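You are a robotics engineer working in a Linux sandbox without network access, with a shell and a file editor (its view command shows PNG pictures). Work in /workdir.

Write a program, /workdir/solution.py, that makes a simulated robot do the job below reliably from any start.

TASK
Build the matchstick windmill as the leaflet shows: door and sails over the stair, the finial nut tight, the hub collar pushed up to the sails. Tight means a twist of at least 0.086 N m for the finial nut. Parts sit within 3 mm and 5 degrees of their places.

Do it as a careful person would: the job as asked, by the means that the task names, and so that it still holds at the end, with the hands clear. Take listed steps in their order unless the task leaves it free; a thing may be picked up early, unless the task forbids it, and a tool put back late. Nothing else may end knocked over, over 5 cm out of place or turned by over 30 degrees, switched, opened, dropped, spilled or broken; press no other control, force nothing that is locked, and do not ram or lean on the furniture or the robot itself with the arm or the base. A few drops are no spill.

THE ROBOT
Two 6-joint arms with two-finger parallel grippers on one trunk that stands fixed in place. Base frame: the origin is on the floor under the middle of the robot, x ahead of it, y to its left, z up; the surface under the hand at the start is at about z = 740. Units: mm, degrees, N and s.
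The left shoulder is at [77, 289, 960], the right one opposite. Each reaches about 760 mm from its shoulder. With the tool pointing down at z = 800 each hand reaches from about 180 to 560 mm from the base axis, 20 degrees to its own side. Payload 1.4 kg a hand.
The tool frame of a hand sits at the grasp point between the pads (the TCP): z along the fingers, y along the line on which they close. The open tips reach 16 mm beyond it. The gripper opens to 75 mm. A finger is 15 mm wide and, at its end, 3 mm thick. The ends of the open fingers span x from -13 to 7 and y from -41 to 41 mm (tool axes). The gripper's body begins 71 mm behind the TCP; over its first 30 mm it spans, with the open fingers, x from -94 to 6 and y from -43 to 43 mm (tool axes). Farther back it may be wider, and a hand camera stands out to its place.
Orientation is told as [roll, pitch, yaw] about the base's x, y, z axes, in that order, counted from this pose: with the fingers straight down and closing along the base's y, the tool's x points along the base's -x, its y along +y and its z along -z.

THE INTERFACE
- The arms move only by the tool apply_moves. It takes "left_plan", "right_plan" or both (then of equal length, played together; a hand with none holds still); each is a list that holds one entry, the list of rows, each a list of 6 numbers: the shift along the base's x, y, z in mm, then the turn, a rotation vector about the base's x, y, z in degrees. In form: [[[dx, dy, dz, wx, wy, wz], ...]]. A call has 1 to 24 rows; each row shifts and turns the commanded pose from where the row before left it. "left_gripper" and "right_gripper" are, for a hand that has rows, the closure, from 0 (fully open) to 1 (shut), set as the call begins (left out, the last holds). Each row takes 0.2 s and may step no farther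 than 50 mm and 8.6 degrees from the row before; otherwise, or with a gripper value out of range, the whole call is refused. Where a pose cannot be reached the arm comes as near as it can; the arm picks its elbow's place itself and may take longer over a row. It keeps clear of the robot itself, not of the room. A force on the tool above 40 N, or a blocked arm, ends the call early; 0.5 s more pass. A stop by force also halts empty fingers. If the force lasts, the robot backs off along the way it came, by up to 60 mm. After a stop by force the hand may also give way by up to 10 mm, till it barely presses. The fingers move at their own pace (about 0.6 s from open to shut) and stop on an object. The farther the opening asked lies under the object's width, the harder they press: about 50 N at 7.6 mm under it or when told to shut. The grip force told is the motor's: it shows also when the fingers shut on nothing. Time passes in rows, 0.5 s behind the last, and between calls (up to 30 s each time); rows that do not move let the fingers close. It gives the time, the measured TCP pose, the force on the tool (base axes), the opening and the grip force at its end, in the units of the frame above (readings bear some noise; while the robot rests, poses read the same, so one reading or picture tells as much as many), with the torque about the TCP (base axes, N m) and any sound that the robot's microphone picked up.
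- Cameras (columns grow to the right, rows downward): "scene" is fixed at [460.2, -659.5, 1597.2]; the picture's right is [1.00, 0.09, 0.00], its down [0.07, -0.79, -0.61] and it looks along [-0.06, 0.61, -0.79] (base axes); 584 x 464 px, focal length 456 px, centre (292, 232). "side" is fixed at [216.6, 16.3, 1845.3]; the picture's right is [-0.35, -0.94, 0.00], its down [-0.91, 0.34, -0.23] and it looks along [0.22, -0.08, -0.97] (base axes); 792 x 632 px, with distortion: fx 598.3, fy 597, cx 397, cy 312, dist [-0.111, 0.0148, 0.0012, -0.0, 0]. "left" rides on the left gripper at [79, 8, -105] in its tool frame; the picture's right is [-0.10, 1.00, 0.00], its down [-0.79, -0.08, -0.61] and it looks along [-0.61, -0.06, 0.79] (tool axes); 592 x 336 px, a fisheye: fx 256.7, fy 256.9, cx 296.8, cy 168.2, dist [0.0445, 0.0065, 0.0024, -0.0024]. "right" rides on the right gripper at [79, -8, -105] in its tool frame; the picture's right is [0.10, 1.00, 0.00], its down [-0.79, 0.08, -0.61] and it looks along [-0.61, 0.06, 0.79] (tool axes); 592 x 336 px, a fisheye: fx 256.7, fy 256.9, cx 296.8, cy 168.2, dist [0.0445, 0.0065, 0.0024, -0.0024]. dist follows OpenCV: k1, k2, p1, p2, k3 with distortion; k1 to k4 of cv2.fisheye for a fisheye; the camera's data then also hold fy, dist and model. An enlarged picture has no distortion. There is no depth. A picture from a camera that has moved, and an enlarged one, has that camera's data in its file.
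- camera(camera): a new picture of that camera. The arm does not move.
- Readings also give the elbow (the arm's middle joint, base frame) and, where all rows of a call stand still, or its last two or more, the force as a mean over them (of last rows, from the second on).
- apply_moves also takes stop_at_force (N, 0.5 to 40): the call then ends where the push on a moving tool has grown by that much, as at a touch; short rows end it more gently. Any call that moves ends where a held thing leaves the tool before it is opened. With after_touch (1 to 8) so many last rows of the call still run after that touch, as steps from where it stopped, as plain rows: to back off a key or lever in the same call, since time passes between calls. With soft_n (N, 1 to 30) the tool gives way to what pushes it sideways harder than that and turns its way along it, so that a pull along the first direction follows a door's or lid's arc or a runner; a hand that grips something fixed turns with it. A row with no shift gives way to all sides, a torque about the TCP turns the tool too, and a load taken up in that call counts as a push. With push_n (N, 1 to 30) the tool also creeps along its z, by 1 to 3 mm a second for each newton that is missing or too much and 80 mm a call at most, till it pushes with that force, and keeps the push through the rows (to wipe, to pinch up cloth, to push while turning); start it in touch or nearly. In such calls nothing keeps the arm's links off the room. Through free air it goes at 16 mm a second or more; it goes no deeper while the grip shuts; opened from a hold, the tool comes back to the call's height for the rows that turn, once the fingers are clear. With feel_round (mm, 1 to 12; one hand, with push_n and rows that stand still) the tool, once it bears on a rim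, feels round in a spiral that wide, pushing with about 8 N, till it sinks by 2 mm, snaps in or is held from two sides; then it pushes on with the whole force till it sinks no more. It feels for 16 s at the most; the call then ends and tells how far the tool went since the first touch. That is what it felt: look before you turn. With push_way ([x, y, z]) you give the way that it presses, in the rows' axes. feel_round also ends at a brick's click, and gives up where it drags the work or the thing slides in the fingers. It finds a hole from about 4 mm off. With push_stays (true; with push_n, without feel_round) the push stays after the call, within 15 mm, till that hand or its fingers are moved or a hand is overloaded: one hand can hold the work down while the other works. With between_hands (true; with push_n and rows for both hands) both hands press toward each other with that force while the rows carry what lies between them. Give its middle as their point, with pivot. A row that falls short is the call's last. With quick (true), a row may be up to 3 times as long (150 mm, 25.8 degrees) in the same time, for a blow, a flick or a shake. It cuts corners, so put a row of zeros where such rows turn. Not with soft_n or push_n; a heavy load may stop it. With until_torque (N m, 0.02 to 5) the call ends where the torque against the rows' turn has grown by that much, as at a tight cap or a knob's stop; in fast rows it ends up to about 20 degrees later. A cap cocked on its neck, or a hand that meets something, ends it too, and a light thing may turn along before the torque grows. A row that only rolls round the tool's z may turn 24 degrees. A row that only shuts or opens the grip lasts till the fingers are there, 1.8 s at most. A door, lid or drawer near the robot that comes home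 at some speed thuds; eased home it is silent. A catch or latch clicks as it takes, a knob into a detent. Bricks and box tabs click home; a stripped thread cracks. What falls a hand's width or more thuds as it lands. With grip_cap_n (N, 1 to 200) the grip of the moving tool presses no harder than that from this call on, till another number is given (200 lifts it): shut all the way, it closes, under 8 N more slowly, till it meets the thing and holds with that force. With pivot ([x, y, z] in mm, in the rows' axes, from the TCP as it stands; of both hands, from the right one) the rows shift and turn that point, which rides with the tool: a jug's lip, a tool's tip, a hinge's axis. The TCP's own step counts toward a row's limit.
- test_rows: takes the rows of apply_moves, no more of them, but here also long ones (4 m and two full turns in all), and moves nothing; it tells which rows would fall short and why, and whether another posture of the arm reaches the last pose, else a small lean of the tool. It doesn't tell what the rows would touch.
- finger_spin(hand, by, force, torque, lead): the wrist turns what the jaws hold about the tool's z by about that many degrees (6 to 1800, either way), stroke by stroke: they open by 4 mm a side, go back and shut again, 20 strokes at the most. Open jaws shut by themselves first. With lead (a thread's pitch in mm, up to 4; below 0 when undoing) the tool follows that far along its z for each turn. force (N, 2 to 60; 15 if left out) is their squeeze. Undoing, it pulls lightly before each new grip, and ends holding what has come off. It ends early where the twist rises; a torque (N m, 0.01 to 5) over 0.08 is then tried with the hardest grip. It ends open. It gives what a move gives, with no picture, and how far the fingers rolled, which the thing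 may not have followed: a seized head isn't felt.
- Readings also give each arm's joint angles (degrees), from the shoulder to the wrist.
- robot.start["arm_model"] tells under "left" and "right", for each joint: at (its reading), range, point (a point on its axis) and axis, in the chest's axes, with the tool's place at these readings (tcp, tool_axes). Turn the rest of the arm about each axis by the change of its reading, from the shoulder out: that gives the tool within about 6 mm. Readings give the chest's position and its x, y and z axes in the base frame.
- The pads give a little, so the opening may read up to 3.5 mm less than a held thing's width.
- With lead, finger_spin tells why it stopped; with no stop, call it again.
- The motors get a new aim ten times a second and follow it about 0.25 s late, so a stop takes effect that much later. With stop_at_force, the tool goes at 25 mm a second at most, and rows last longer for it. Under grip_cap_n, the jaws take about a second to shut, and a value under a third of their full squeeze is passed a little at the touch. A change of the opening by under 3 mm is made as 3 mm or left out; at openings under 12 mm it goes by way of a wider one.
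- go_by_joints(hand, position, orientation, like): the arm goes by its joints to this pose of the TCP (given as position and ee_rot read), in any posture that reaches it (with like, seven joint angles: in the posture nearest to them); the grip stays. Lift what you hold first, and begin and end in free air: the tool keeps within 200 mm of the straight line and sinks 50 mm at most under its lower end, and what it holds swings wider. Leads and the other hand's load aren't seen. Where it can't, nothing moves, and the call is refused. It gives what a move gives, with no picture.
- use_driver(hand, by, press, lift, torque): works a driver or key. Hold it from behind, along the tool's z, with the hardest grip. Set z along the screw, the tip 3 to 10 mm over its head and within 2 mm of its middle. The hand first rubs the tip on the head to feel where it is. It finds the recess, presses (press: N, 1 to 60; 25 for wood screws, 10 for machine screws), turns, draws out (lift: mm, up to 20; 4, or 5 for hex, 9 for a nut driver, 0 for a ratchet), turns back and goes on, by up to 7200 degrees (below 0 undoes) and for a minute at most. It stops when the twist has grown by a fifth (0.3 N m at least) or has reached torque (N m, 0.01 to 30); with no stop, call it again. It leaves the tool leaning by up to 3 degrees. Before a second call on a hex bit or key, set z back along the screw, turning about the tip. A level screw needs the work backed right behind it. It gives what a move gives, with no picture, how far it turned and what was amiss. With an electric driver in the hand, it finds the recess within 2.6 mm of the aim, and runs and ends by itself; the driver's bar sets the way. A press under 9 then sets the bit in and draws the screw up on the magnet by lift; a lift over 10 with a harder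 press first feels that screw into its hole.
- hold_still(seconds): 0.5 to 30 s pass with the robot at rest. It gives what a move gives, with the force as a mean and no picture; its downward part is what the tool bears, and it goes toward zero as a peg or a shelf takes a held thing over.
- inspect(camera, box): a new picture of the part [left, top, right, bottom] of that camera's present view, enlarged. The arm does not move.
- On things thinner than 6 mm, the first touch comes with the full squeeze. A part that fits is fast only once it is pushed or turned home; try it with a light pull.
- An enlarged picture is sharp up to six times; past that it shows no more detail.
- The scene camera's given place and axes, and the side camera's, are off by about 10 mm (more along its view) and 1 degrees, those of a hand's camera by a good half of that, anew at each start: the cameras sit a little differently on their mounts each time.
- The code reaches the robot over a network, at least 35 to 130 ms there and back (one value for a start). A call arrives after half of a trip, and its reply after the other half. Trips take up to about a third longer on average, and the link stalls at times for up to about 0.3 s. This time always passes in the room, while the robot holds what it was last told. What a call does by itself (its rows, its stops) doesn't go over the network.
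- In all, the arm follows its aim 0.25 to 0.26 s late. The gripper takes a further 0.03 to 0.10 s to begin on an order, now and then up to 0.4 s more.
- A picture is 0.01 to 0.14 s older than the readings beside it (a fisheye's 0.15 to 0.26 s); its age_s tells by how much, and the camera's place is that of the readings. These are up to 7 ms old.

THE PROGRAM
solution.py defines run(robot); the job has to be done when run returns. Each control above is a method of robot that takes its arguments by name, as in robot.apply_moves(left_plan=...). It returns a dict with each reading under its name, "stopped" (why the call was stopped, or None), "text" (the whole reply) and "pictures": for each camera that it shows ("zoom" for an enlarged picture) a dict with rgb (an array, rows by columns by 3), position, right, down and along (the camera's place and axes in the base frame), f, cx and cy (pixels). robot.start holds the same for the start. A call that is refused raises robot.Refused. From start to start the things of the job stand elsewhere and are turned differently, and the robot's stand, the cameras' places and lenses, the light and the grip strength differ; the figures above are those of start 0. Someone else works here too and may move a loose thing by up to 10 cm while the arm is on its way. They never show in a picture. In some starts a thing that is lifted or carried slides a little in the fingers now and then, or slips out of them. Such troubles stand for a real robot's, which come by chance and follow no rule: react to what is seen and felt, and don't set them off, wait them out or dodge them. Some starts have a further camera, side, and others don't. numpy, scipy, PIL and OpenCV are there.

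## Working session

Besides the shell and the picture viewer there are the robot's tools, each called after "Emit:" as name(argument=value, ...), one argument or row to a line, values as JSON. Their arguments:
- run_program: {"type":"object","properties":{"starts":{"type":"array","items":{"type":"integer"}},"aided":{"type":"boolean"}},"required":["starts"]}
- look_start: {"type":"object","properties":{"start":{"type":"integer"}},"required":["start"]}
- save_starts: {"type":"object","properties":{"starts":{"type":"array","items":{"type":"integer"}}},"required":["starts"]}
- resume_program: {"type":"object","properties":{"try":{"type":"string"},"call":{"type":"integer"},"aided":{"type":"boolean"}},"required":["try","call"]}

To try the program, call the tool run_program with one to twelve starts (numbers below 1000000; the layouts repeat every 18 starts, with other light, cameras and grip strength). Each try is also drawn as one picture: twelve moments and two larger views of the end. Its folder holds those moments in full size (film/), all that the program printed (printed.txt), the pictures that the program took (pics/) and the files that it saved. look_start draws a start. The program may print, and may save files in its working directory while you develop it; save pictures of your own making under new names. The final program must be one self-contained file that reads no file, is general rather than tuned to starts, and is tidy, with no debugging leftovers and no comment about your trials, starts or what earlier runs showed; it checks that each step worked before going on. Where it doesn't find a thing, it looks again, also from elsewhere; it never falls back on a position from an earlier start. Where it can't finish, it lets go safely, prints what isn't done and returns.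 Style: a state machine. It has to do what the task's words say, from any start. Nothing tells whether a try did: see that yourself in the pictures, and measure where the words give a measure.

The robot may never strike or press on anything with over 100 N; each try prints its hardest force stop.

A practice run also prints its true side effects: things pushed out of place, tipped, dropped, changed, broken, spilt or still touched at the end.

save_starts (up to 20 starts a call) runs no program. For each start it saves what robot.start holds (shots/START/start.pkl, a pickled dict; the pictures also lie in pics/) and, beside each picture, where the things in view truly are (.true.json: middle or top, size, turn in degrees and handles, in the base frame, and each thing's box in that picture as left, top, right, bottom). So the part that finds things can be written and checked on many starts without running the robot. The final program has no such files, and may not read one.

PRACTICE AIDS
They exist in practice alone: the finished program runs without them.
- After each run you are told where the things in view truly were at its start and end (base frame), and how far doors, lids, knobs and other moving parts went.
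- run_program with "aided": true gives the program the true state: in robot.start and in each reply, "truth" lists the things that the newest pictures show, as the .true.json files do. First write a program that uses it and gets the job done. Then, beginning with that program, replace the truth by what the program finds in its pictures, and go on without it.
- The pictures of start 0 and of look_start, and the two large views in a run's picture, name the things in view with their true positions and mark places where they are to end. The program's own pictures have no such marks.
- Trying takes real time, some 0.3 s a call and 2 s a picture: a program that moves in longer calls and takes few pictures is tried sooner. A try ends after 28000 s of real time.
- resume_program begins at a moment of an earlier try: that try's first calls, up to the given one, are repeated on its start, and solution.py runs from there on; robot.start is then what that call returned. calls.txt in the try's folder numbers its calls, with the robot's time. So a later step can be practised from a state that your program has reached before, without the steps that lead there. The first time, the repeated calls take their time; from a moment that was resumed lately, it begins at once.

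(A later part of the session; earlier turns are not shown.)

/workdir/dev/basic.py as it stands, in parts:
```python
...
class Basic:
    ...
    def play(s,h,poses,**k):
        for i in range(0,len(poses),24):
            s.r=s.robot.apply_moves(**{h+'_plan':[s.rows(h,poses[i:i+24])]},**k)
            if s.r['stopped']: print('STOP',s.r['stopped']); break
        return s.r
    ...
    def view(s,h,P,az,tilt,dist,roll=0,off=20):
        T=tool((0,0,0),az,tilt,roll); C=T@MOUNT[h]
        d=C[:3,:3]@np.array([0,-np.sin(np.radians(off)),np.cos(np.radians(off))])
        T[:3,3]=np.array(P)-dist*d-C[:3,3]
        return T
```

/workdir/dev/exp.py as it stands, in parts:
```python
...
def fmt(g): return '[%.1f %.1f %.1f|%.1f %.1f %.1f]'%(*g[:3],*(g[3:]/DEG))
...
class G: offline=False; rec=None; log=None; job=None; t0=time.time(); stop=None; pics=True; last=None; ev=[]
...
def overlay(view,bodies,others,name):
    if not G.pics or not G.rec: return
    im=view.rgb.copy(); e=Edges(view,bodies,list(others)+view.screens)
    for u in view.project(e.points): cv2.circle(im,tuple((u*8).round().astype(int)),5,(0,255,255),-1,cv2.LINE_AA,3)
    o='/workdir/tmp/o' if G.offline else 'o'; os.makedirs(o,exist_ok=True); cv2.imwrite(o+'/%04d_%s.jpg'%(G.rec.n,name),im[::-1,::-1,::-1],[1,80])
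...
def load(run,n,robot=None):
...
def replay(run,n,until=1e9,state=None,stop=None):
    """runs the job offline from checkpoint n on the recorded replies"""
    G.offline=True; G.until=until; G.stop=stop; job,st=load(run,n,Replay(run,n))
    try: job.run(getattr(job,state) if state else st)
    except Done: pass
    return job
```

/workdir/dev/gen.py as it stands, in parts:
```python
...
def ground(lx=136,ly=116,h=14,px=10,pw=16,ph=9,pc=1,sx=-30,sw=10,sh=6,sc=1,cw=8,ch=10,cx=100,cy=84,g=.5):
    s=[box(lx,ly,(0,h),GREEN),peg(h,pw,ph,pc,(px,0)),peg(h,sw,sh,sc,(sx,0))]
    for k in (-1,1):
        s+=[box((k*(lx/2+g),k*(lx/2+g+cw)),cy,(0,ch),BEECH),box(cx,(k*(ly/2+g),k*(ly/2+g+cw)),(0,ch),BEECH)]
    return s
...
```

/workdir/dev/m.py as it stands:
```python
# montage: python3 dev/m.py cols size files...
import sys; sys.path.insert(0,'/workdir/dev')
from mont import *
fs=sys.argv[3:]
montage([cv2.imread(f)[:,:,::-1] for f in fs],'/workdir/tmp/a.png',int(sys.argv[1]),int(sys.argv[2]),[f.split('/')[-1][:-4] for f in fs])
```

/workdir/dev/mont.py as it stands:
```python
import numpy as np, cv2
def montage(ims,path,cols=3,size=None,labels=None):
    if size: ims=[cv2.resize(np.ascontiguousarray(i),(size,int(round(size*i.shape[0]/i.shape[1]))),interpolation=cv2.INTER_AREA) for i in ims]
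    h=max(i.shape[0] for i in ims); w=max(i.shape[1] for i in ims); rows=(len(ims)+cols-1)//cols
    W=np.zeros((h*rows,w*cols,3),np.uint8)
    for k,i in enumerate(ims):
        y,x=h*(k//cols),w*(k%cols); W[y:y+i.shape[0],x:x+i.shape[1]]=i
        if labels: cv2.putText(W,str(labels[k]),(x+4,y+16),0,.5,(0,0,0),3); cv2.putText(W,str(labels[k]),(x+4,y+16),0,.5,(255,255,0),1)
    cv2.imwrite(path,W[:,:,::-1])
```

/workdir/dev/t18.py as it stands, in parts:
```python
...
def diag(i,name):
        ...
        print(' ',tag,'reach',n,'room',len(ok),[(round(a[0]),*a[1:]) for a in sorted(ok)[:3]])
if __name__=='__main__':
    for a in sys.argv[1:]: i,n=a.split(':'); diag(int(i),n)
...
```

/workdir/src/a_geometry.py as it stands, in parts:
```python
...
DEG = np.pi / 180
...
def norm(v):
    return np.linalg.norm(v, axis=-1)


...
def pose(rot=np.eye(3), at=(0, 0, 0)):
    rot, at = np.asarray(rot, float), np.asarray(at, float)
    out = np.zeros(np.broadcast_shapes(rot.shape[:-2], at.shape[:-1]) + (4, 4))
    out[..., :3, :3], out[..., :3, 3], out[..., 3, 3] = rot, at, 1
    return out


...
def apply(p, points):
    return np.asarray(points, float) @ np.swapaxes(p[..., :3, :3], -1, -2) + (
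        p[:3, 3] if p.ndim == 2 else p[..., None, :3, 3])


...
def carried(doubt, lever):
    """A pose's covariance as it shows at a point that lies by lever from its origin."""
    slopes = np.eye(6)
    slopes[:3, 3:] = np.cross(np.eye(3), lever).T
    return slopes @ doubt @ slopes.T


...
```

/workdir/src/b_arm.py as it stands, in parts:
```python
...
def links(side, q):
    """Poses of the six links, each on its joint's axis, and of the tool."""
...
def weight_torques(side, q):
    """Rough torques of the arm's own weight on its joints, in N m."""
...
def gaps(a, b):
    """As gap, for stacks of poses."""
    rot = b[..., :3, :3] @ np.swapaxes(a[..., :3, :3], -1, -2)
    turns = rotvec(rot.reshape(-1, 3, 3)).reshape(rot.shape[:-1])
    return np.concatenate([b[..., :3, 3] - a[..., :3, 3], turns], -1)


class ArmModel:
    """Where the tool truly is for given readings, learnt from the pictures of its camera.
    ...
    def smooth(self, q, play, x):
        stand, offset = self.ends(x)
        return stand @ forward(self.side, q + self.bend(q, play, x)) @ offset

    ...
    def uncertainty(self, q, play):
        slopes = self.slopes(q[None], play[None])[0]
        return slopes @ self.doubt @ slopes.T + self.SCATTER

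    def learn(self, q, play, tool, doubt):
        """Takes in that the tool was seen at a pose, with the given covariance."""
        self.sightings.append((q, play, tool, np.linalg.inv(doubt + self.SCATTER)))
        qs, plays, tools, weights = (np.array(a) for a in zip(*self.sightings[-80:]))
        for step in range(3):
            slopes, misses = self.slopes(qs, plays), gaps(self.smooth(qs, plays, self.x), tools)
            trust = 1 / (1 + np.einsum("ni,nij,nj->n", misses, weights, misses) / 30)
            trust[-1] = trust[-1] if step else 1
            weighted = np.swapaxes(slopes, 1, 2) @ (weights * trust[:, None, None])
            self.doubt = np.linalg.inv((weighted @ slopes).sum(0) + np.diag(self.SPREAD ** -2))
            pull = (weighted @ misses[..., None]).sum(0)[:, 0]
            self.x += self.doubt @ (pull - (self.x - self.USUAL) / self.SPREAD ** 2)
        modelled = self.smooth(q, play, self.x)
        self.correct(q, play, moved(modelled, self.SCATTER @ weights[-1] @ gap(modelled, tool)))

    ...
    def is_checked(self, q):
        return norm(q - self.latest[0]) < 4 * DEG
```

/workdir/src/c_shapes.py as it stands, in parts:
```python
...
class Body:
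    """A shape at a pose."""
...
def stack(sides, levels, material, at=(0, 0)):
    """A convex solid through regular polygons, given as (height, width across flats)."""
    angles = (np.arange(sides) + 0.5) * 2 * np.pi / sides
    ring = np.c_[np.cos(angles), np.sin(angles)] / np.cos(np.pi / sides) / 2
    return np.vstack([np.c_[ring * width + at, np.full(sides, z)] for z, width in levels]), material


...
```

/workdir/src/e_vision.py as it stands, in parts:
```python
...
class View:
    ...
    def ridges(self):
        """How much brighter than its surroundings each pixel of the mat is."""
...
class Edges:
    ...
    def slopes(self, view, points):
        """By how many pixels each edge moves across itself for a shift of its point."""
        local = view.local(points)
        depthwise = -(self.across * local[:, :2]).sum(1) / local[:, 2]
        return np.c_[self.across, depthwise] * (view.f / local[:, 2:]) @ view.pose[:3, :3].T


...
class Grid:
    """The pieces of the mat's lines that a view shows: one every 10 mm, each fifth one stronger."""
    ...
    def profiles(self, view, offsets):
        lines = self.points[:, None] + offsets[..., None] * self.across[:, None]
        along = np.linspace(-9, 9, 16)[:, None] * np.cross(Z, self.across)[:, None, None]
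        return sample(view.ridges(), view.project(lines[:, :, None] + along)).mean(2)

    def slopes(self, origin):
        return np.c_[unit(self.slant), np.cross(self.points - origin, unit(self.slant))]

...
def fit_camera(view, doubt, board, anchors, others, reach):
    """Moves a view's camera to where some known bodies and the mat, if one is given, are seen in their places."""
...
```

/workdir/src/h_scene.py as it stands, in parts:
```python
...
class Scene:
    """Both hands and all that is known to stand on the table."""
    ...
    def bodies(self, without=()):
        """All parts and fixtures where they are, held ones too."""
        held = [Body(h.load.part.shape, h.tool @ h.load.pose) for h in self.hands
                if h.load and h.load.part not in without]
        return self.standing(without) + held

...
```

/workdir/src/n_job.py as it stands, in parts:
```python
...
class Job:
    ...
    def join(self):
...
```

```bash
cd /workdir; export OMP_NUM_THREADS=1 OPENBLAS_NUM_THREADS=1; sed -n 1,84p src/b_arm.py; cat > dev/t22.py <<'E'
import sys,glob; sys.path.insert(0,'/workdir/dev')
from exp import *
D={}
for s in (20,21,26,28,32,35):
    f=sorted(glob.glob(f'runs/039_start{s}/ck/0*.pkl'))[-1]; d=pickle.load(open(f,'rb'))
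    for h in d['H']:
        m=h['model']; D[s,m.side]=m.sightings; print(s,m.side,len(m.sightings),'stand',fmt(m.x[:6]),'off',(m.x[6:12]/DEG),'give',(m.x[12:18]/DEG).round(2).tolist(),'tool',fmt(m.x[24:]))
pickle.dump(D,open('tmp/sightings.pkl','wb'))
E
python3 dev/t22.py
```

```text
from a_geometry import *

# ----------------------------------------------------------------------------
# The arms: kinematics, and how their true places differ from the readings
# ----------------------------------------------------------------------------

SIDES = {"left": 1, "right": -1}
LOWEST = np.radians([-148, -88, 14, -88, 2, -118])
HIGHEST = np.radians([173, 118, 175, 88, 178, 118])
UPPER_ARM, FOREARM, CRANK = 264.0, np.hypot(245, 60), np.arctan2(60, 245)
WRIST, REACH, OFFSET = 74.0, 166.3, 44.0


def shoulder(side):
    return np.array([60.0, 300.0 * side, 960.0])


def links(side, q):
    """Poses of the six links, each on its joint's axis, and of the tool."""
    steps = [pose(turn(Z, -side * q[..., 0]), shoulder(side)),
             pose(turn(Y, q[..., 1]), (20, 0, 0)),
             pose(turn(Y, q[..., 2] - np.pi / 2), (0, 0, UPPER_ARM)),
             pose(turn(Y, q[..., 3]), (245, 0, 60)),
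             pose(turn(Z, side * (q[..., 4] - np.pi / 2)), (WRIST, 0, 0)),
             pose(turn(X, -side * q[..., 5])),
             pose(turn(Y, np.pi / 2), (REACH, 0, -OFFSET))]
    return list(itertools.accumulate(steps, np.matmul))


def forward(side, q):
    return links(side, q)[-1]


def inverse(side, tool):
    """Joint angles for tool poses, elbow up; out of reach, the elbow comes out past its limit."""
    rot, along = tool[..., :3, :3], tool[..., :3, 2]
    wrist = tool[..., :3, 3] - REACH * along - OFFSET * rot[..., 0] - shoulder(side)
    heading = np.arctan2(wrist[..., 1], wrist[..., 0])
    local = (turn(Z, -heading) @ along[..., None])[..., 0]
    pitch = (np.arctan2(-local[..., 2], local[..., 0]) + np.pi / 2) % (2 * np.pi) - np.pi / 2
    swing = np.arcsin(np.clip(local[..., 1], -1, 1))
    out = norm(wrist[..., :2]) - WRIST * np.cos(pitch) - 20
    up = wrist[..., 2] + WRIST * np.sin(pitch)
    cosine = (out ** 2 + up ** 2 - UPPER_ARM ** 2 - FOREARM ** 2) / (2 * UPPER_ARM * FOREARM)
    bend = np.arccos(np.clip(cosine, -1, 1)) - np.maximum(cosine - 1, 0)
    lift = np.arctan2(out, up) - np.arctan2(FOREARM * np.sin(bend),
                                            UPPER_ARM + FOREARM * np.cos(bend))
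    rest = np.swapaxes(turn(Z, heading) @ turn(Y, pitch) @ turn(Z, swing), -1, -2) @ rot
    return np.stack([-side * heading, lift, bend + CRANK, pitch - lift - bend - CRANK + np.pi / 2,
                     side * swing + np.pi / 2,
                     -side * np.arctan2(rest[..., 2, 1], rest[..., 1, 1])], -1)


def slack(q):
    """How far the joints are from their limits, in degrees; the stretched elbow counts less."""
    room = np.minimum(q - LOWEST, HIGHEST - q) / DEG
    return np.minimum(room.min(-1), (q[..., 2] - LOWEST[2]) / DEG - 15)


def joint_axes(side, frames):
    """Directions of the six joint axes and points on them."""
    own = np.array([-side * Z, Y, Y, Y, side * Z, -side * X])
    frames = np.stack(frames[:6], -3)
    return (frames[..., :3, :3] @ own[..., None])[..., 0], frames[..., :3, 3]


def jacobian(side, q, point):
    """Shift of a point on the tool and turn of the tool for a turn of each joint."""
    axes, origins = joint_axes(side, links(side, q))
    return np.vstack([np.cross(axes, point - origins).T, axes.T])


def weight_torques(side, q):
    """Rough torques of the arm's own weight on its joints, in N m."""
    frames = links(side, q)
    axes, origins = joint_axes(side, frames)
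    torques = np.zeros(q.shape)
    for link, mass, centre in ((1, 1.2, (0, 0, 132)), (2, 1.0, (122, 0, 55)), (3, 0.45, (60, 0, 20)),
                               (4, 0.35, (20, 0, 0)), (6, 0.7, (-35, 0, -95))):
        levers = apply(frames[link], [centre]) - origins
        share = (np.cross(levers, -0.00981 * mass * Z) * axes).sum(-1)
        torques += share * (np.arange(6) <= link)
    return torques

20 1 59 stand [-9.8 19.1 1.0|0.1 -0.7 0.7] off [-0.1  0.2  0.2 -1.3 -2.5  1.6] give [0.0, 0.05, -0.02, 0.59, 1.14, 1.54] tool [0.4 -0.1 -0.5|-0.3 0.1 -0.2]
20 -1 63 stand [-6.6 12.0 -1.7|-0.4 -1.2 -0.5] off [-0.1  0.7 -0.4  0.  -2.3  1.4] give [0.0, 0.04, 0.02, 0.42, 0.53, 0.25] tool [0.2 0.5 -1.0|-0.1 -0.0 0.1]
21 1 127 stand [-0.8 -5.0 -1.9|-0.0 -0.8 -0.3] off [0.  0.  0.3 0.5 1.2 0.2] give [0.0, 0.06, -0.02, 0.61, 0.77, 3.13] tool [0.2 -0.1 -1.1|0.2 -0.1 -0.0]
21 -1 114 stand [-15.8 -0.4 -0.3|0.0 -1.3 -0.1] off [-0.   0.6 -0.1 -2.5  0.3 -3.2] give [0.0, 0.05, 0.0, 0.43, 0.68, -0.93] tool [0.2 0.1 -0.1|0.0 0.1 -0.3]
26 1 64 stand [-22.7 2.6 -1.0|-0.1 -0.7 -0.6] off [ 0.1  0.3 -0.2 -1.   2.1 -0.1] give [0.0, 0.03, 0.01, 0.45, 1.08, 1.32] tool [0.1 -0.1 -1.1|0.2 -0.0 0.0]
26 -1 104 stand [-25.5 10.9 1.4|0.3 -1.7 0.1] off [ 0.   0.7  1.1 -2.7  1.5 -4.6] give [0.0, 0.09, -0.12, 0.76, 0.83, -0.21] tool [0.0 -0.1 -0.8|0.1 -0.0 -0.5]
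28 1 167 stand [-8.5 10.9 -1.0|0.1 -0.9 0.5] off [-0.1  0.2  0.2 -0.7 -2.3  2.3] give [0.0, 0.04, -0.05, 0.47, 1.07, 2.33] tool [0.3 -0.4 -0.6|0.0 0.1 -0.2]
28 -1 115 stand [-10.8 7.0 1.7|-0.2 -1.2 -0.6] off [-0.1  0.7  0.3 -1.4 -1.9 -2.3] give [0.0, 0.03, 0.01, 0.15, 0.36, 0.53] tool [0.5 -0.3 0.5|0.0 0.0 -0.2]
32 1 68 stand [23.9 -10.0 -1.8|0.0 -0.9 -0.3] off [ 0.   0.5 -0.4  2.7  1.  -1.5] give [0.0, 0.05, 0.1, 0.36, 1.1, 1.55] tool [0.5 -0.2 -0.5|-0.1 0.3 0.2]
32 -1 63 stand [4.0 -5.3 1.6|0.1 -1.4 0.2] off [ 0.   0.8 -0.5 -2.   1.  -0.9] give [0.0, 0.04, 0.1, 0.01, 1.2, -0.35] tool [0.2 -0.1 -0.4|0.1 0.0 -0.1]
35 1 72 stand [-40.7 9.8 2.4|-0.1 -0.9 -0.3] off [ 0.   0.4  0.4 -3.3  2.1  1. ] give [0.0, 0.03, 0.0, 0.36, 0.84, -0.09] tool [0.2 -0.1 -0.3|0.2 0.2 -0.1]
35 -1 64 stand [-8.4 14.4 -4.6|-0.2 -1.3 -0.8] off [-0.1  0.6  0.1  4.9 -1.9 -1.7] give [0.0, 0.05, 0.03, 0.42, 0.78, 0.55] tool [0.2 -0.1 -0.7|0.2 0.1 -0.2]
```

```bash
cd /workdir; export OMP_NUM_THREADS=1 OPENBLAS_NUM_THREADS=1; cat > dev/t23.py <<'E'
import sys,glob; sys.path.insert(0,'/workdir/dev')
from exp import *
D=pickle.load(open('tmp/sightings.pkl','rb'))
MID=np.radians([30,20,95,40,90,0])
def feats(side,q,names):
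    # columns: extra joint-angle terms (n,6,k)
    out=[]
    for nm in names:
        f={'lin':q-MID,'sq':(q-MID)**2,'s2':np.sin(2*q),'c2':np.cos(2*q),'s3':np.sin(3*q),'c3':np.cos(3*q),'sg':np.tanh(weight_torques(side,q)/0.1)}[nm]
        out.append(f[:,:,None]*np.eye(6))
    return np.concatenate(out,2) if out else np.zeros((len(q),6,0))
def lin(side,S,names,geo=False):
    m=ArmModel(side)
    qs,pl,T,W=(np.array(a) for a in zip(*S))
    for it in range(4):
        J=m.slopes(qs,pl); r=gaps(m.smooth(qs,pl,m.x),T); tr=1/(1+np.einsum('ni,nij,nj->n',r,W,r)/30) if it>1 else np.ones(len(r))
        Jw=np.swapaxes(J,1,2)@(W*tr[:,None,None]); m.x=m.x+np.linalg.solve((Jw@J).sum(0)+np.diag(m.SPREAD**-2),(Jw@r[...,None]).sum(0)[:,0]-(m.x-m.USUAL)/m.SPREAD**2)
    J=m.slopes(qs,pl); r=gaps(m.smooth(qs,pl,m.x),T)+J@(m.x-m.USUAL)
    E=J[:,:,6:12]@feats(side,qs,names); sp=np.r_[m.SPREAD,np.ones(E.shape[2])*0.7*DEG]
    J=np.concatenate([J,E],2)
    if geo:
        fr=links(side,qs); G_=[]
        for k in range(1,5):
            R=fr[k][:,:3,:3]; lever=fr[6][:,:3,3]-fr[k][:,:3,3]
            for a in range(3):
                G_.append(np.c_[R[:,:,a],0*lever]); G_.append(np.c_[np.cross(R[:,:,a],lever),R[:,:,a]]); sp=np.r_[sp,1,0.3*DEG]
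        J=np.concatenate([J,np.stack(G_,2)],2)
    return J,r,W,sp
def solve(J,r,W,sp,idx):
    tr=np.ones(len(r))
    for it in range(4):
        Jw=np.swapaxes(J[idx],1,2)@(W[idx]*tr[idx,None,None]); C=np.linalg.inv((Jw@J[idx]).sum(0)+np.diag(sp**-2)); x=C@(Jw@r[idx][...,None]).sum(0)[:,0]
        e=r-J@x; chi=np.einsum('ni,nij,nj->n',e,W,e); tr=1/(1+chi/30)
    return x,e,chi
if __name__=='__main__':
  for names,geo in (([],0),(['lin'],0),(['sq'],0),(['lin','sq'],0),(['s2','c2'],0),(['sg'],0),([],1),(['lin','sq','s2','c2','sg'],1)):
    A=[];B=[];C=[];X_=[]
    for (s,side),S in D.items():
        J,r,W,sp=lin(side,S,names,geo); x,e,chi=solve(J,r,W,sp,np.arange(len(r))); A+=list(chi); X_.append(x[30:])
        x,e,chi=solve(J,r,W,sp,np.arange(14)); B+=list(chi[14:]); C+=list(norm(e[14:,:3]))
    print(names,geo,'fit chi',np.percentile(A,[50,90,98]),'pred chi',np.percentile(B,[50,90,98]),'mm',np.percentile(C,[50,90,98]))
    if len(names)==1: X_=np.array(X_)/DEG; print('   mean',X_.mean(0).round(2).tolist(),'sd',X_.std(0).round(2).tolist())
E
python3 dev/t23.py
```

```text
[] 0 fit chi [ 4.4 15.2 32.6] pred chi [ 12.8  51.3 121.8] mm [1.2 3.  4.8]
['lin'] 0 fit chi [ 4.2 14.4 30.1] pred chi [ 16.1  64.2 139.8] mm [1.4 3.3 4.9]
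   mean [0.04, 0.01, -0.0, 0.07, 0.06, -0.02] sd [0.06, 0.2, 0.14, 0.16, 0.28, 0.06]
['sq'] 0 fit chi [ 4.4 14.5 30.3] pred chi [ 14.   68.7 274.8] mm [1.4 3.5 6.9]
   mean [-0.01, -0.1, 0.11, -0.05, -0.16, -0.01] sd [0.05, 0.09, 0.17, 0.18, 0.14, 0.02]
['lin', 'sq'] 0 fit chi [ 4.  13.5 27.9] pred chi [ 17.6  83.1 502.6] mm [1.5 3.8 9.4]
['s2', 'c2'] 0 fit chi [ 4.2 13.5 28.4] pred chi [ 19.1  95.2 206.4] mm [1.6 3.8 6.1]
['sg'] 0 fit chi [ 4.2 14.  32. ] pred chi [ 12.7  52.3 123.7] mm [1.2 3.1 4.8]
   mean [0.0, 0.19, 0.0, 0.13, 0.15, 0.04] sd [0.0, 0.14, 0.06, 0.13, 0.07, 0.22]
[] 1 fit chi [ 4.1 13.3 28. ] pred chi [ 13.8  60.3 132.9] mm [1.3 3.  4.7]
['lin', 'sq', 's2', 'c2', 'sg'] 1 fit chi [ 3.5 11.4 23.1] pred chi [ 20.4 105.5 316.7] mm [1.6 3.9 7.6]
```

```bash
cd /workdir; export OMP_NUM_THREADS=1 OPENBLAS_NUM_THREADS=1; df -h /workdir | tail -1; du -sh runs; sed -n 1,94p src/e_vision.py
```

```text
/dev/vda        252G  4.6G   77G   6% /
2.8G	runs
from d_kit import *

# ----------------------------------------------------------------------------
# Vision: colours, edges, and the fit of shapes to a picture
# ----------------------------------------------------------------------------

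# The look of each material from shade to full light, after white balance.
SHADES = {
    WOOD: [(45, 28, 14), (100, 68, 36), (170, 128, 78), (225, 190, 140), (248, 232, 195)],
    BROWN: [(22, 10, 7), (55, 25, 15), (120, 65, 40), (195, 130, 95)],
    RED: [(35, 6, 5), (90, 15, 12), (160, 40, 32), (215, 75, 62)],
    GREEN: [(12, 22, 8), (40, 70, 25), (100, 140, 75), (150, 185, 125)],
    BLUE: [(8, 12, 35), (25, 40, 95), (70, 95, 165), (120, 145, 215)],
    BRASS: [(45, 30, 8), (110, 80, 22), (190, 150, 60), (245, 215, 130)],
    STEEL: [(70, 68, 66), (235, 233, 230)],
    WHITE: [(70, 66, 58), (150, 146, 138), (235, 232, 225), (255, 255, 252)],
    DARK: [(5, 4, 4), (35, 26, 20)],
    BEECH: [(70, 48, 30), (150, 115, 80), (240, 205, 165)],
    RIM: [(30, 22, 15), (75, 55, 38), (130, 105, 85)],
    MAT: [(35, 36, 39), (95, 97, 105), (165, 168, 182)],
    TABLE: [(70, 70, 71), (250, 250, 252)],
    BLACK: [(5, 5, 5), (55, 55, 56)],
}
# Brightness and two colour differences, weighted by how much they tell.
OPPONENT = np.array([[0.1, 0.1, 0.1], [1.0, -1.0, 0.0], [0.35, 0.35, -0.7]], np.float32).T


def colour_costs():
    """A table, by colour in 64 steps a channel, of how unlike each material it is."""
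    level = np.arange(64, dtype=np.float32) * 4 + 1.5
    rgb = np.stack(np.meshgrid(level, level, level, indexing="ij"), -1).reshape(-1, 3)
    seen = rgb @ OPPONENT
    table = np.full((len(rgb), OTHER + 1), 3.0, np.float32)
    for material, shades in SHADES.items():
        knots = np.array(shades, np.float32) @ OPPONENT
        wanted = np.stack([np.interp(seen[:, 0], knots[:, 0], k) for k in knots.T], 1)
        off, strength = seen - wanted, norm(wanted[:, 1:])
        hue = unit(wanted[:, 1:] + 1e-3)
        along = (off[:, 1:] * hue).sum(1)
        across = off[:, 1] * hue[:, 1] - off[:, 2] * hue[:, 0]
        noise = 2.5 + 0.04 * seen[:, 0]
        square = ((off[:, 0] / 3) ** 2 + (along / (noise + 0.2 * strength)) ** 2
                  + (across / (noise + 0.05 * strength)) ** 2)
        table[:, material] = 2 * np.log1p(square / 3)
    return table


COSTS = colour_costs()


def costs_of(rgb):
    index = np.clip(rgb, 0, 255).astype(np.int32) >> 2
    return COSTS[(index[..., 0] << 12) + (index[..., 1] << 6) + index[..., 2]]


def sample(image, uv):
    """Values of an image at pixel positions of any shape."""
    flat = uv.reshape(len(uv), -1, 2).astype(np.float32)
    values = cv2.remap(image, flat, None, cv2.INTER_LINEAR, borderMode=cv2.BORDER_REPLICATE)
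    return values.reshape(uv.shape[:-1] + image.shape[2:])


class View:
    """A picture without distortion, and the best known pose of its camera."""

    def __init__(self, picture, tool, mount, target, gain, screens):
        self.pose, self.mount, self.target, self.screens = tool @ mount, mount, target, screens
        self.f = picture["f"]
        self.middle = np.array([picture["cx"], picture["cy"]]) - 0.5
        self.rgb = np.clip(picture["rgb"] * np.float32(gain) + 0.5, 0, 255).astype(np.uint8)
        self.size = np.array(self.rgb.shape[1::-1])
        self.closed, self.lines, self.doubt = {}, None, spread(0.01, 0.003)

    @property
    def tool(self):
        return self.pose @ inv(self.mount)

    def local(self, points):
        return (points - self.pose[:3, 3]) @ self.pose[:3, :3]

    def project(self, points):
        local = self.local(points)
        return local[..., :2] / np.maximum(local[..., 2:], 1e-3) * self.f + self.middle

    def rays(self, uv):
        local = np.concatenate([(uv - self.middle) / self.f, np.ones(uv.shape[:-1] + (1,))], -1)
        return unit(local @ self.pose[:3, :3].T)

    def on_plane(self, uv, height):
        return meet_level(self.pose[:3, 3], self.rays(uv), height)

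    def shows(self, uv, border=2):
        return ((uv > border) & (uv < self.size - 1 - border)).all(-1)
```

```bash
cd /workdir; export OMP_NUM_THREADS=1 OPENBLAS_NUM_THREADS=1; mkdir -p tmp/cam; cat > dev/t21.py <<'E'
import sys; sys.path.insert(0,'/workdir/dev')
from exp import *
orig=Scene.place_camera
def pc(self,hand,view,reach=2.0,learn=True):
    if learn and reach==2 and not hand.model.is_checked(hand.q):
        tool=hand.tool; lever=view.pose[:3,3]-tool[:3,3]; v=copy.copy(view); v.closed={}; v.lines=None
        pickle.dump((v,carried(hand.model.uncertainty(hand.q,hand.play),lever),Body(self.board.shape,self.board.pose),Body(self.ground.shape,self.ground.pose),[Body(b.shape,b.pose) for b in self.bodies([self.board,self.ground])],hand.q.copy(),hand.play.copy(),hand.side),open('/workdir/tmp/cam/%s_%04d.pkl'%(run[-2:],G.rec.n),'wb'))
    return orig(self,hand,view,reach,learn)
Scene.place_camera=pc; G.pics=False; G.log=open('/dev/null','w')
for run in sys.argv[1:]:
    try: replay(run,0)
    except Exception as e: print(run,repr(e)[:80])
E
(timeout 560 python3 dev/t21.py 039_start20 039_start26 039_start35 >tmp/x1 2>&1 & timeout 560 python3 dev/t21.py 039_start32 039_start21 > tmp/x2 2>&1; wait); grep -v setback tmp/x1 tmp/x2 | cut -c1-150; ls tmp/cam | cut -c1-2 | uniq -c; du -sh tmp/cam
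```

```text
tmp/x1:039_start20 ValueError('all the input array dimensions except for the concatenation axis mus
tmp/x2:039_start32 ValueError('all the input array dimensions except for the concatenation axis mus
tmp/x2:039_start21 ValueError('all the input array dimensions except for the concatenation axis mus
     96 20
    223 21
    101 26
     96 32
    110 35
1.3G	tmp/cam
```

```bash
cd /workdir; export OMP_NUM_THREADS=1 OPENBLAS_NUM_THREADS=1; cat > dev/t24.py <<'E'
import sys,glob; sys.path.insert(0,'/workdir/dev')
from exp import *
def contrast(v,board,others):
    g=Grid(v,board,others+v.screens)
    if len(g.points)<10: return [np.nan]*2
    p=g.profiles(v,np.zeros((len(g.points),1)))[:,0]; out=[]
    for a in (0,1):
        s,k=p[(g.axis==a)&g.strong],p[(g.axis==a)&~g.strong]
        out.append(np.mean(s)/max(np.mean(k),1e-4) if len(s)>3 and len(k)>3 else np.nan)
    return out
if __name__=='__main__':
  R={}
  for f in sorted(glob.glob('tmp/cam/*.pkl'))[int(sys.argv[1])::2]:
    view,doubt,board,ground,others,q,play,side=pickle.load(open(f,'rb')); view.ridges(); out=[]
    for k,r in((2,2),(10,2),(40,8)):
        v=copy.copy(view); t=time.time(); fit=fit_camera(v,k*doubt,board,[ground],others,r)
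        out.append((fit.share,fit.count,gap(view.tool,v.tool),gap(view.pose,v.pose),contrast(v,board,others+[ground]),time.time()-t))
    R[f[8:-4]]=out
  pickle.dump(R,open('tmp/cam%s.res'%sys.argv[1],'wb'))
E
(python3 dev/t24.py 0 & python3 dev/t24.py 1; wait); cat > dev/t25.py <<'E'
import sys,glob; sys.path.insert(0,'/workdir/dev')
from exp import *
R={**pickle.load(open('tmp/cam0.res','rb')),**pickle.load(open('tmp/cam1.res','rb'))}
print(len(R),'time',np.mean([[o[5] for o in r] for r in R.values()],0)*1000)
ok=lambda o:o[0]>=.65 and o[1]>=100
print('ok',[sum(ok(r[k]) for r in R.values()) for k in range(3)])
C=np.array([r[0][4] for r in R.values() if ok(r[0])]); print('contrast',np.nanpercentile(C,[1,5,50,95],axis=0).round(2).tolist(),np.isnan(C).mean(0))
for n,r in sorted(R.items()):
    d=max(norm(a[3][:3]-b[3][:3]) for a in r for b in r)
    if any(ok(o) for o in r) and (d>5 or not ok(r[0]) and max(o[0] for o in r)>r[0][0]+.08):
        print(n,' | '.join('%.2f/%d %.1f c%.1f,%.1f'%(o[0],o[1],norm(o[3][:3]),*o[4]) for o in r))
E
python3 dev/t25.py
```

```text
626 time [60.  58.9 88.9]
ok [np.int64(483), np.int64(488), np.int64(493)]
contrast [[1.59, 0.38], [1.94, 0.6], [2.69, 2.26], [3.5, 5.28]] [0. 0.]
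26_0111 0.22/59 1.0 cnan,1.1 | 0.41/110 3.0 cnan,5.7 | 0.96/259 3.3 cnan,6.5
26_0130 0.10/27 0.4 cnan,nan | 0.10/26 0.6 cnan,nan | 0.73/171 2.4 cnan,nan
35_0117 0.35/87 2.6 cnan,1.6 | 0.37/92 3.3 cnan,1.6 | 0.84/216 7.9 cnan,1.9
35_0118 0.48/404 4.1 c0.6,3.7 | 0.68/587 7.3 c3.2,3.6 | 0.68/586 7.3 c3.2,3.6
35_0124 0.30/74 2.3 cnan,2.2 | 0.32/79 2.7 cnan,1.9 | 0.84/216 7.7 cnan,1.4
35_0125 0.48/403 3.6 c0.6,4.2 | 0.67/572 7.1 c3.2,3.6 | 0.67/573 7.1 c3.2,3.7
35_0131 0.25/62 1.2 cnan,2.1 | 0.34/84 2.1 cnan,2.0 | 0.84/218 8.5 cnan,1.6
35_0132 0.46/387 3.0 c0.6,4.2 | 0.66/562 7.9 c3.1,3.9 | 0.65/560 7.9 c3.1,3.9
35_0138 0.35/89 1.8 cnan,1.6 | 0.36/90 2.3 cnan,1.6 | 0.85/227 8.4 c2.4,1.6
35_0139 0.47/397 3.1 c0.6,3.8 | 0.66/568 7.8 c3.0,4.0 | 0.67/573 7.8 c3.0,4.0
35_0145 0.33/83 2.4 cnan,2.2 | 0.35/89 3.1 cnan,2.1 | 0.85/219 7.9 cnan,1.8
35_0146 0.46/392 3.8 c0.6,3.9 | 0.68/584 7.2 c3.1,3.8 | 0.69/591 7.2 c3.0,3.8
```

```bash
cd /workdir; export OMP_NUM_THREADS=1 OPENBLAS_NUM_THREADS=1; cat >> dev/t25.py <<'E'
print()
for n,r in sorted(R.items()):
    if ok(r[0]) and min(r[0][4])<1.3: print(n,' | '.join('%.2f/%d %.1f c%.1f,%.1f'%(o[0],o[1],norm(o[3][:3]),*o[4]) for o in r))
E
python3 dev/t25.py | tail -n +17 | awk 'NR%2==1' | head -30
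```

```text
20_0040 0.90/550 0.8 c2.8,0.8 | 0.90/549 0.8 c2.8,0.8 | 0.90/544 0.8 c2.8,0.8
20_0044 0.90/401 0.8 c2.6,1.3 | 0.90/400 0.9 c2.6,1.3 | 0.91/404 1.0 c2.6,1.3
20_0066 0.93/944 0.8 c2.6,1.0 | 0.93/939 0.8 c2.6,1.0 | 0.93/939 0.9 c2.6,1.0
20_0087 0.95/489 0.8 c2.7,0.6 | 0.96/491 0.9 c2.7,0.6 | 0.96/493 0.9 c2.7,0.6
20_0091 0.92/415 0.4 c2.4,1.3 | 0.93/416 0.4 c2.4,1.3 | 0.93/414 0.5 c2.4,1.3
20_0121 0.85/130 0.5 c1.9,0.5 | 0.86/131 0.4 c1.9,0.5 | 0.85/127 0.4 c1.9,0.5
20_0164 0.91/130 1.7 c1.9,0.8 | 0.89/122 2.3 c1.9,0.9 | 0.89/118 2.8 c1.9,0.9
20_0201 0.88/241 1.6 c2.6,0.7 | 0.88/241 1.8 c2.6,0.6 | 0.89/238 1.8 c2.6,0.6
20_0257 0.94/249 0.6 c2.4,0.9 | 0.94/249 0.9 c2.5,0.9 | 0.93/236 1.1 c2.5,0.9
20_0283 0.90/449 0.4 c3.0,1.3 | 0.90/451 0.3 c3.0,1.3 | 0.90/451 0.3 c3.0,1.3
20_0414 0.88/790 2.0 c2.1,0.8 | 0.88/789 2.2 c2.1,0.8 | 0.88/792 2.3 c2.1,0.8
21_0034 0.83/491 1.6 c2.5,0.8 | 0.84/495 1.9 c2.5,0.8 | 0.84/494 1.9 c2.5,0.8
21_0038 0.88/438 1.4 c2.5,1.0 | 0.88/438 1.5 c2.5,1.0 | 0.88/440 1.5 c2.5,1.0
21_0061 0.95/492 1.3 c2.4,0.6 | 0.96/494 1.4 c2.4,0.6 | 0.95/492 1.4 c2.4,0.6
21_0065 0.90/452 0.5 c2.7,1.2 | 0.90/451 0.5 c2.7,1.2 | 0.90/451 0.5 c2.7,1.2
21_0090 0.96/491 1.2 c2.4,0.6 | 0.96/491 1.3 c2.4,0.6 | 0.96/490 1.3 c2.4,0.6
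21_0094 0.91/454 0.4 c2.7,1.2 | 0.91/454 0.5 c2.7,1.2 | 0.91/454 0.5 c2.7,1.2
21_0117 0.95/491 0.8 c2.5,0.6 | 0.95/490 0.8 c2.5,0.6 | 0.95/489 0.8 c2.5,0.6
21_0121 0.90/452 0.7 c2.7,1.2 | 0.90/452 0.8 c2.7,1.2 | 0.90/452 0.8 c2.7,1.2
21_0147 0.85/281 1.3 c2.3,0.5 | 0.84/280 1.3 c2.3,0.5 | 0.85/281 1.3 c2.3,0.5
21_0155 0.91/303 1.4 c2.2,1.1 | 0.91/303 1.4 c2.2,1.1 | 0.91/303 1.4 c2.2,1.2
21_0194 0.85/196 1.3 c1.9,0.5 | 0.85/196 1.2 c1.9,0.5 | 0.85/197 1.2 c1.9,0.5
21_0217 0.96/219 1.0 c1.3,1.5 | 0.97/220 1.2 c1.2,1.5 | 0.97/221 1.3 c1.2,1.4
21_0249 0.91/134 0.9 c1.9,1.3 | 0.90/133 1.0 c1.9,1.3 | 0.89/131 1.0 c1.9,1.2
21_0273 0.88/373 1.4 c2.4,1.3 | 0.86/363 1.5 c2.4,1.3 | 0.85/362 1.6 c2.4,1.3
21_0293 0.87/308 0.6 c2.0,0.8 | 0.87/309 0.7 c2.0,0.9 | 0.88/311 0.9 c2.0,0.8
21_0346 0.91/469 1.3 c2.6,0.7 | 0.91/469 1.3 c2.6,0.7 | 0.90/476 1.3 c2.6,0.7
21_0350 0.93/467 1.1 c2.8,1.2 | 0.93/467 1.2 c2.8,1.1 | 0.93/466 1.3 c2.8,1.1
21_0374 0.95/464 0.7 c2.5,0.8 | 0.94/463 0.8 c2.5,0.8 | 0.94/461 0.7 c2.5,0.8
21_0401 0.93/528 0.8 c2.6,0.9 | 0.93/527 1.0 c2.6,0.9 | 0.94/528 1.1 c2.6,0.9
```

```bash
cd /workdir; export OMP_NUM_THREADS=1 OPENBLAS_NUM_THREADS=1; cat > dev/t26.py <<'E'
import sys,glob; sys.path.insert(0,'/workdir/dev')
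from exp import *
S=collections.defaultdict(list)
for f in sorted(glob.glob('tmp/cam/*.pkl'))[::3]:
    view,doubt,board,ground,others,q,play,side=pickle.load(open(f,'rb'))
    fit=fit_camera(view,2*doubt,board,[ground],others,2)
    if fit.share<.75 or fit.count<200: continue
    g=Grid(view,board,others+[ground]+view.screens); offs=np.linspace(-1.5,1.5,13)
    P=g.profiles(view,np.zeros((len(g.points),1))+offs); loc=apply(inv(board.pose),g.points); sc=np.mean(P.max(1))
    for a,l,p in zip(g.axis,loc,P): S[a,int(round(l[a]))].append(p/sc)
for a in (0,1):
    print(' '.join('%d:%.1f(%+.1f)'%(k[1],np.mean(S[k],0).max(),offs[np.mean(S[k],0).argmax()]) for k in sorted(S) if k[0]==a and len(S[k])>5))
E
python3 dev/t26.py
```

```text
-140:0.9(+0.0) -130:1.0(+0.0) -120:1.0(+0.0) -110:0.8(+0.0) -100:2.2(+0.0) -90:0.7(+0.0) -80:0.9(+0.0) -70:0.9(+0.0) -60:0.7(+0.5) -50:2.2(+0.0) -40:0.9(+0.0) -30:0.7(+0.0) -20:0.9(+0.0) -10:0.8(+0.0) 0:2.2(+0.0) 10:0.9(+0.0) 20:0.9(+0.0) 30:0.9(+0.0) 40:0.8(+0.0) 50:2.1(+0.0) 60:0.7(+0.0) 70:0.8(+0.0) 80:0.8(+0.0) 90:0.9(+0.0) 100:2.1(+0.0) 110:0.8(+0.0) 120:0.6(+0.0) 130:0.7(+0.0) 140:0.6(+0.0)
-410:0.3(-0.2) -400:0.4(+0.2) -390:1.0(+0.0) -380:1.8(+0.0) -370:0.8(-0.2) -360:0.3(-0.2) -350:0.2(+0.2) -340:0.6(+0.2) -330:1.8(+0.0) -320:0.8(-0.2) -310:0.5(-0.2) -300:0.1(-0.2) -290:0.7(+0.2) -280:2.1(+0.0) -270:0.9(+0.0) -260:0.4(-0.2) -250:0.1(+0.8) -240:0.4(+0.2) -230:2.4(+0.0) -220:1.0(+0.0) -210:0.6(-0.2) -200:0.2(-0.5) -190:0.3(+0.2) -180:2.3(+0.0) -170:1.3(+0.0) -160:0.8(-0.2) -150:0.2(-0.2) -140:0.1(+0.2) -130:2.0(+0.2) -120:1.0(+0.0) -110:0.9(-0.2) -100:0.4(-0.2) -90:0.0(-0.5) -80:1.9(+0.2) -70:0.9(+0.0) -60:1.0(-0.2) -50:0.5(-0.2) -40:0.0(-1.5) -30:1.4(+0.2) -20:0.9(+0.0) -10:1.1(+0.0) 0:0.6(-0.2) 10:0.2(-0.5) 20:1.1(+0.2) 30:0.8(+0.0) 40:1.3(+0.0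) 50:0.9(-0.2) 60:0.3(-0.2) 70:0.8(+0.2) 80:0.7(+0.2) 90:1.2(+0.0) 100:0.9(-0.2) 110:0.4(-0.2) 120:0.3(+0.2) 130:0.6(+0.2) 140:1.1(+0.0) 150:1.2(+0.0) 160:0.5(-0.2) 170:0.2(-0.5) 180:0.5(+0.2) 190:1.0(+0.0) 200:1.2(+0.0) 210:0.7(-0.2) 220:0.6(-0.2) 230:0.3(+0.2) 240:0.9(+0.2) 250:1.4(+0.0) 260:0.8(+0.0) 270:1.0(-0.2) 280:0.2(+0.5) 290:0.7(+0.2) 300:1.1(+0.0) 310:0.8(+0.0) 320:1.5(-0.2) 330:-0.0(+0.8) 340:0.6(+0.2) 350:1.1(+0.0) 360:1.0(+0.0) 370:1.7(-0.2) 380:-0.0(-0.8) 390:0.4(+0.2) 400:0.7(+0.0) 410:0.8(+0.0)
```

```bash
cd /workdir; export OMP_NUM_THREADS=1 OPENBLAS_NUM_THREADS=1; cat > dev/t27.py <<'E'
import sys,glob; sys.path.insert(0,'/workdir/dev')
from exp import *
G.rec=type('R',(),{'n':0}); G.offline=True
for n in sys.argv[1:]:
    view,doubt,board,ground,others,q,play,side=pickle.load(open(f'tmp/cam/{n}.pkl','rb'))
    for k,r in((2,2),(40,8),(100,14)):
        v=copy.copy(view); fit=fit_camera(v,k*doubt,board,[ground],others,r); print(n,k,'%.2f/%d'%(fit.share,fit.count),fmt(gap(view.tool,v.tool)),fmt(gap(view.pose,v.pose)))
    overlay(v,[ground,board],others,'c'+n)
E
python3 dev/t27.py 32_0129 32_0130; python3 dev/m.py 2 600 tmp/o/0000_c32_0129.jpg tmp/o/0000_c32_0130.jpg
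```

```text
32_0129 2 0.32/65 [-0.1 -0.0 0.7|0.2 0.0 -0.1] [-0.2 0.1 0.4|0.2 0.0 -0.1]
32_0129 40 0.62/134 [-4.2 -0.5 0.7|0.4 0.3 0.4] [-3.6 -0.8 0.5|0.4 0.3 0.4]
32_0129 100 0.62/134 [-4.2 -0.6 0.8|0.4 0.4 0.4] [-3.6 -1.0 0.6|0.4 0.4 0.4]
32_0130 2 0.69/398 [-3.0 1.0 1.0|0.5 0.3 0.4] [-2.3 0.7 0.4|0.5 0.3 0.4]
32_0130 40 0.70/397 [-3.0 1.0 0.9|0.5 0.3 0.4] [-2.3 0.6 0.3|0.5 0.3 0.4]
32_0130 100 0.70/397 [-3.0 1.0 0.9|0.5 0.3 0.4] [-2.3 0.6 0.3|0.5 0.3 0.4]
```

View /workdir/tmp/a.png

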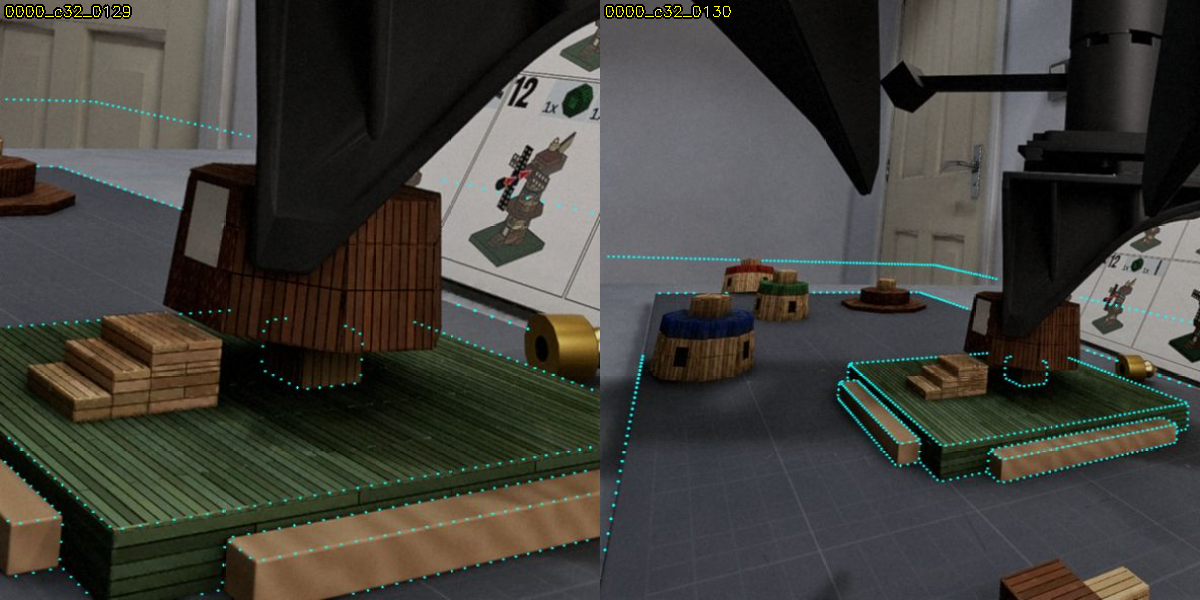

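```bash
cd /workdir; export OMP_NUM_THREADS=1 OPENBLAS_NUM_THREADS=1; sed -n 38,53p runs/039_start32/log.txt | cut -c1-170; python3 dev/m.py 3 400 runs/039_start32/o/0124_load0* runs/039_start32/o/0130_load* runs/039_start32/o/0134_load* runs/039_start32/o/0137_joint0*
```

```text
116 == plan door tier 205s
116  plan L cost 1.1 w 58 open 74 74 lean 0 q [ 22.  37. 101.  39.  88. -21.]
116 == take door tier 205s
120  confirm [0.1 -0.0 -0.1|0.1 -0.0 0.8] s0.89 c2.4 cam 0.87/103
121  missed [-0.1 0.4 1.2|-0.3 -0.0 0.2]
122  closed 57.6 58
124  load [-0.6 0.2 0.8|0.0 0.6 -0.4] s0.85 c2.4 n1 cam 0.88/113
124 == plan door tier 216s
124  plan L cost 0.0 w 58 open None 74 lean 1 q [ 22.  37. 101.  40.  88. -21.]
124 == present door tier 216s
130  load [-1.0 -0.8 -6.4|-0.3 2.2 0.3] s0.73 c2.2 n1 cam 0.88/192 0.32/65
130 == plan door tier 231s
130  plan L cost 0.0 w 58 open None 74 lean 2 q [ 22.  34. 103.  38.  89. -21.]
130 == present door tier 231s
134  load [-0.1 0.3 0.1|-0.3 0.2 -0.6] s0.69 c1.2 n5 cam 0.94/197 0.28/60
134 == join door tier 237s
```

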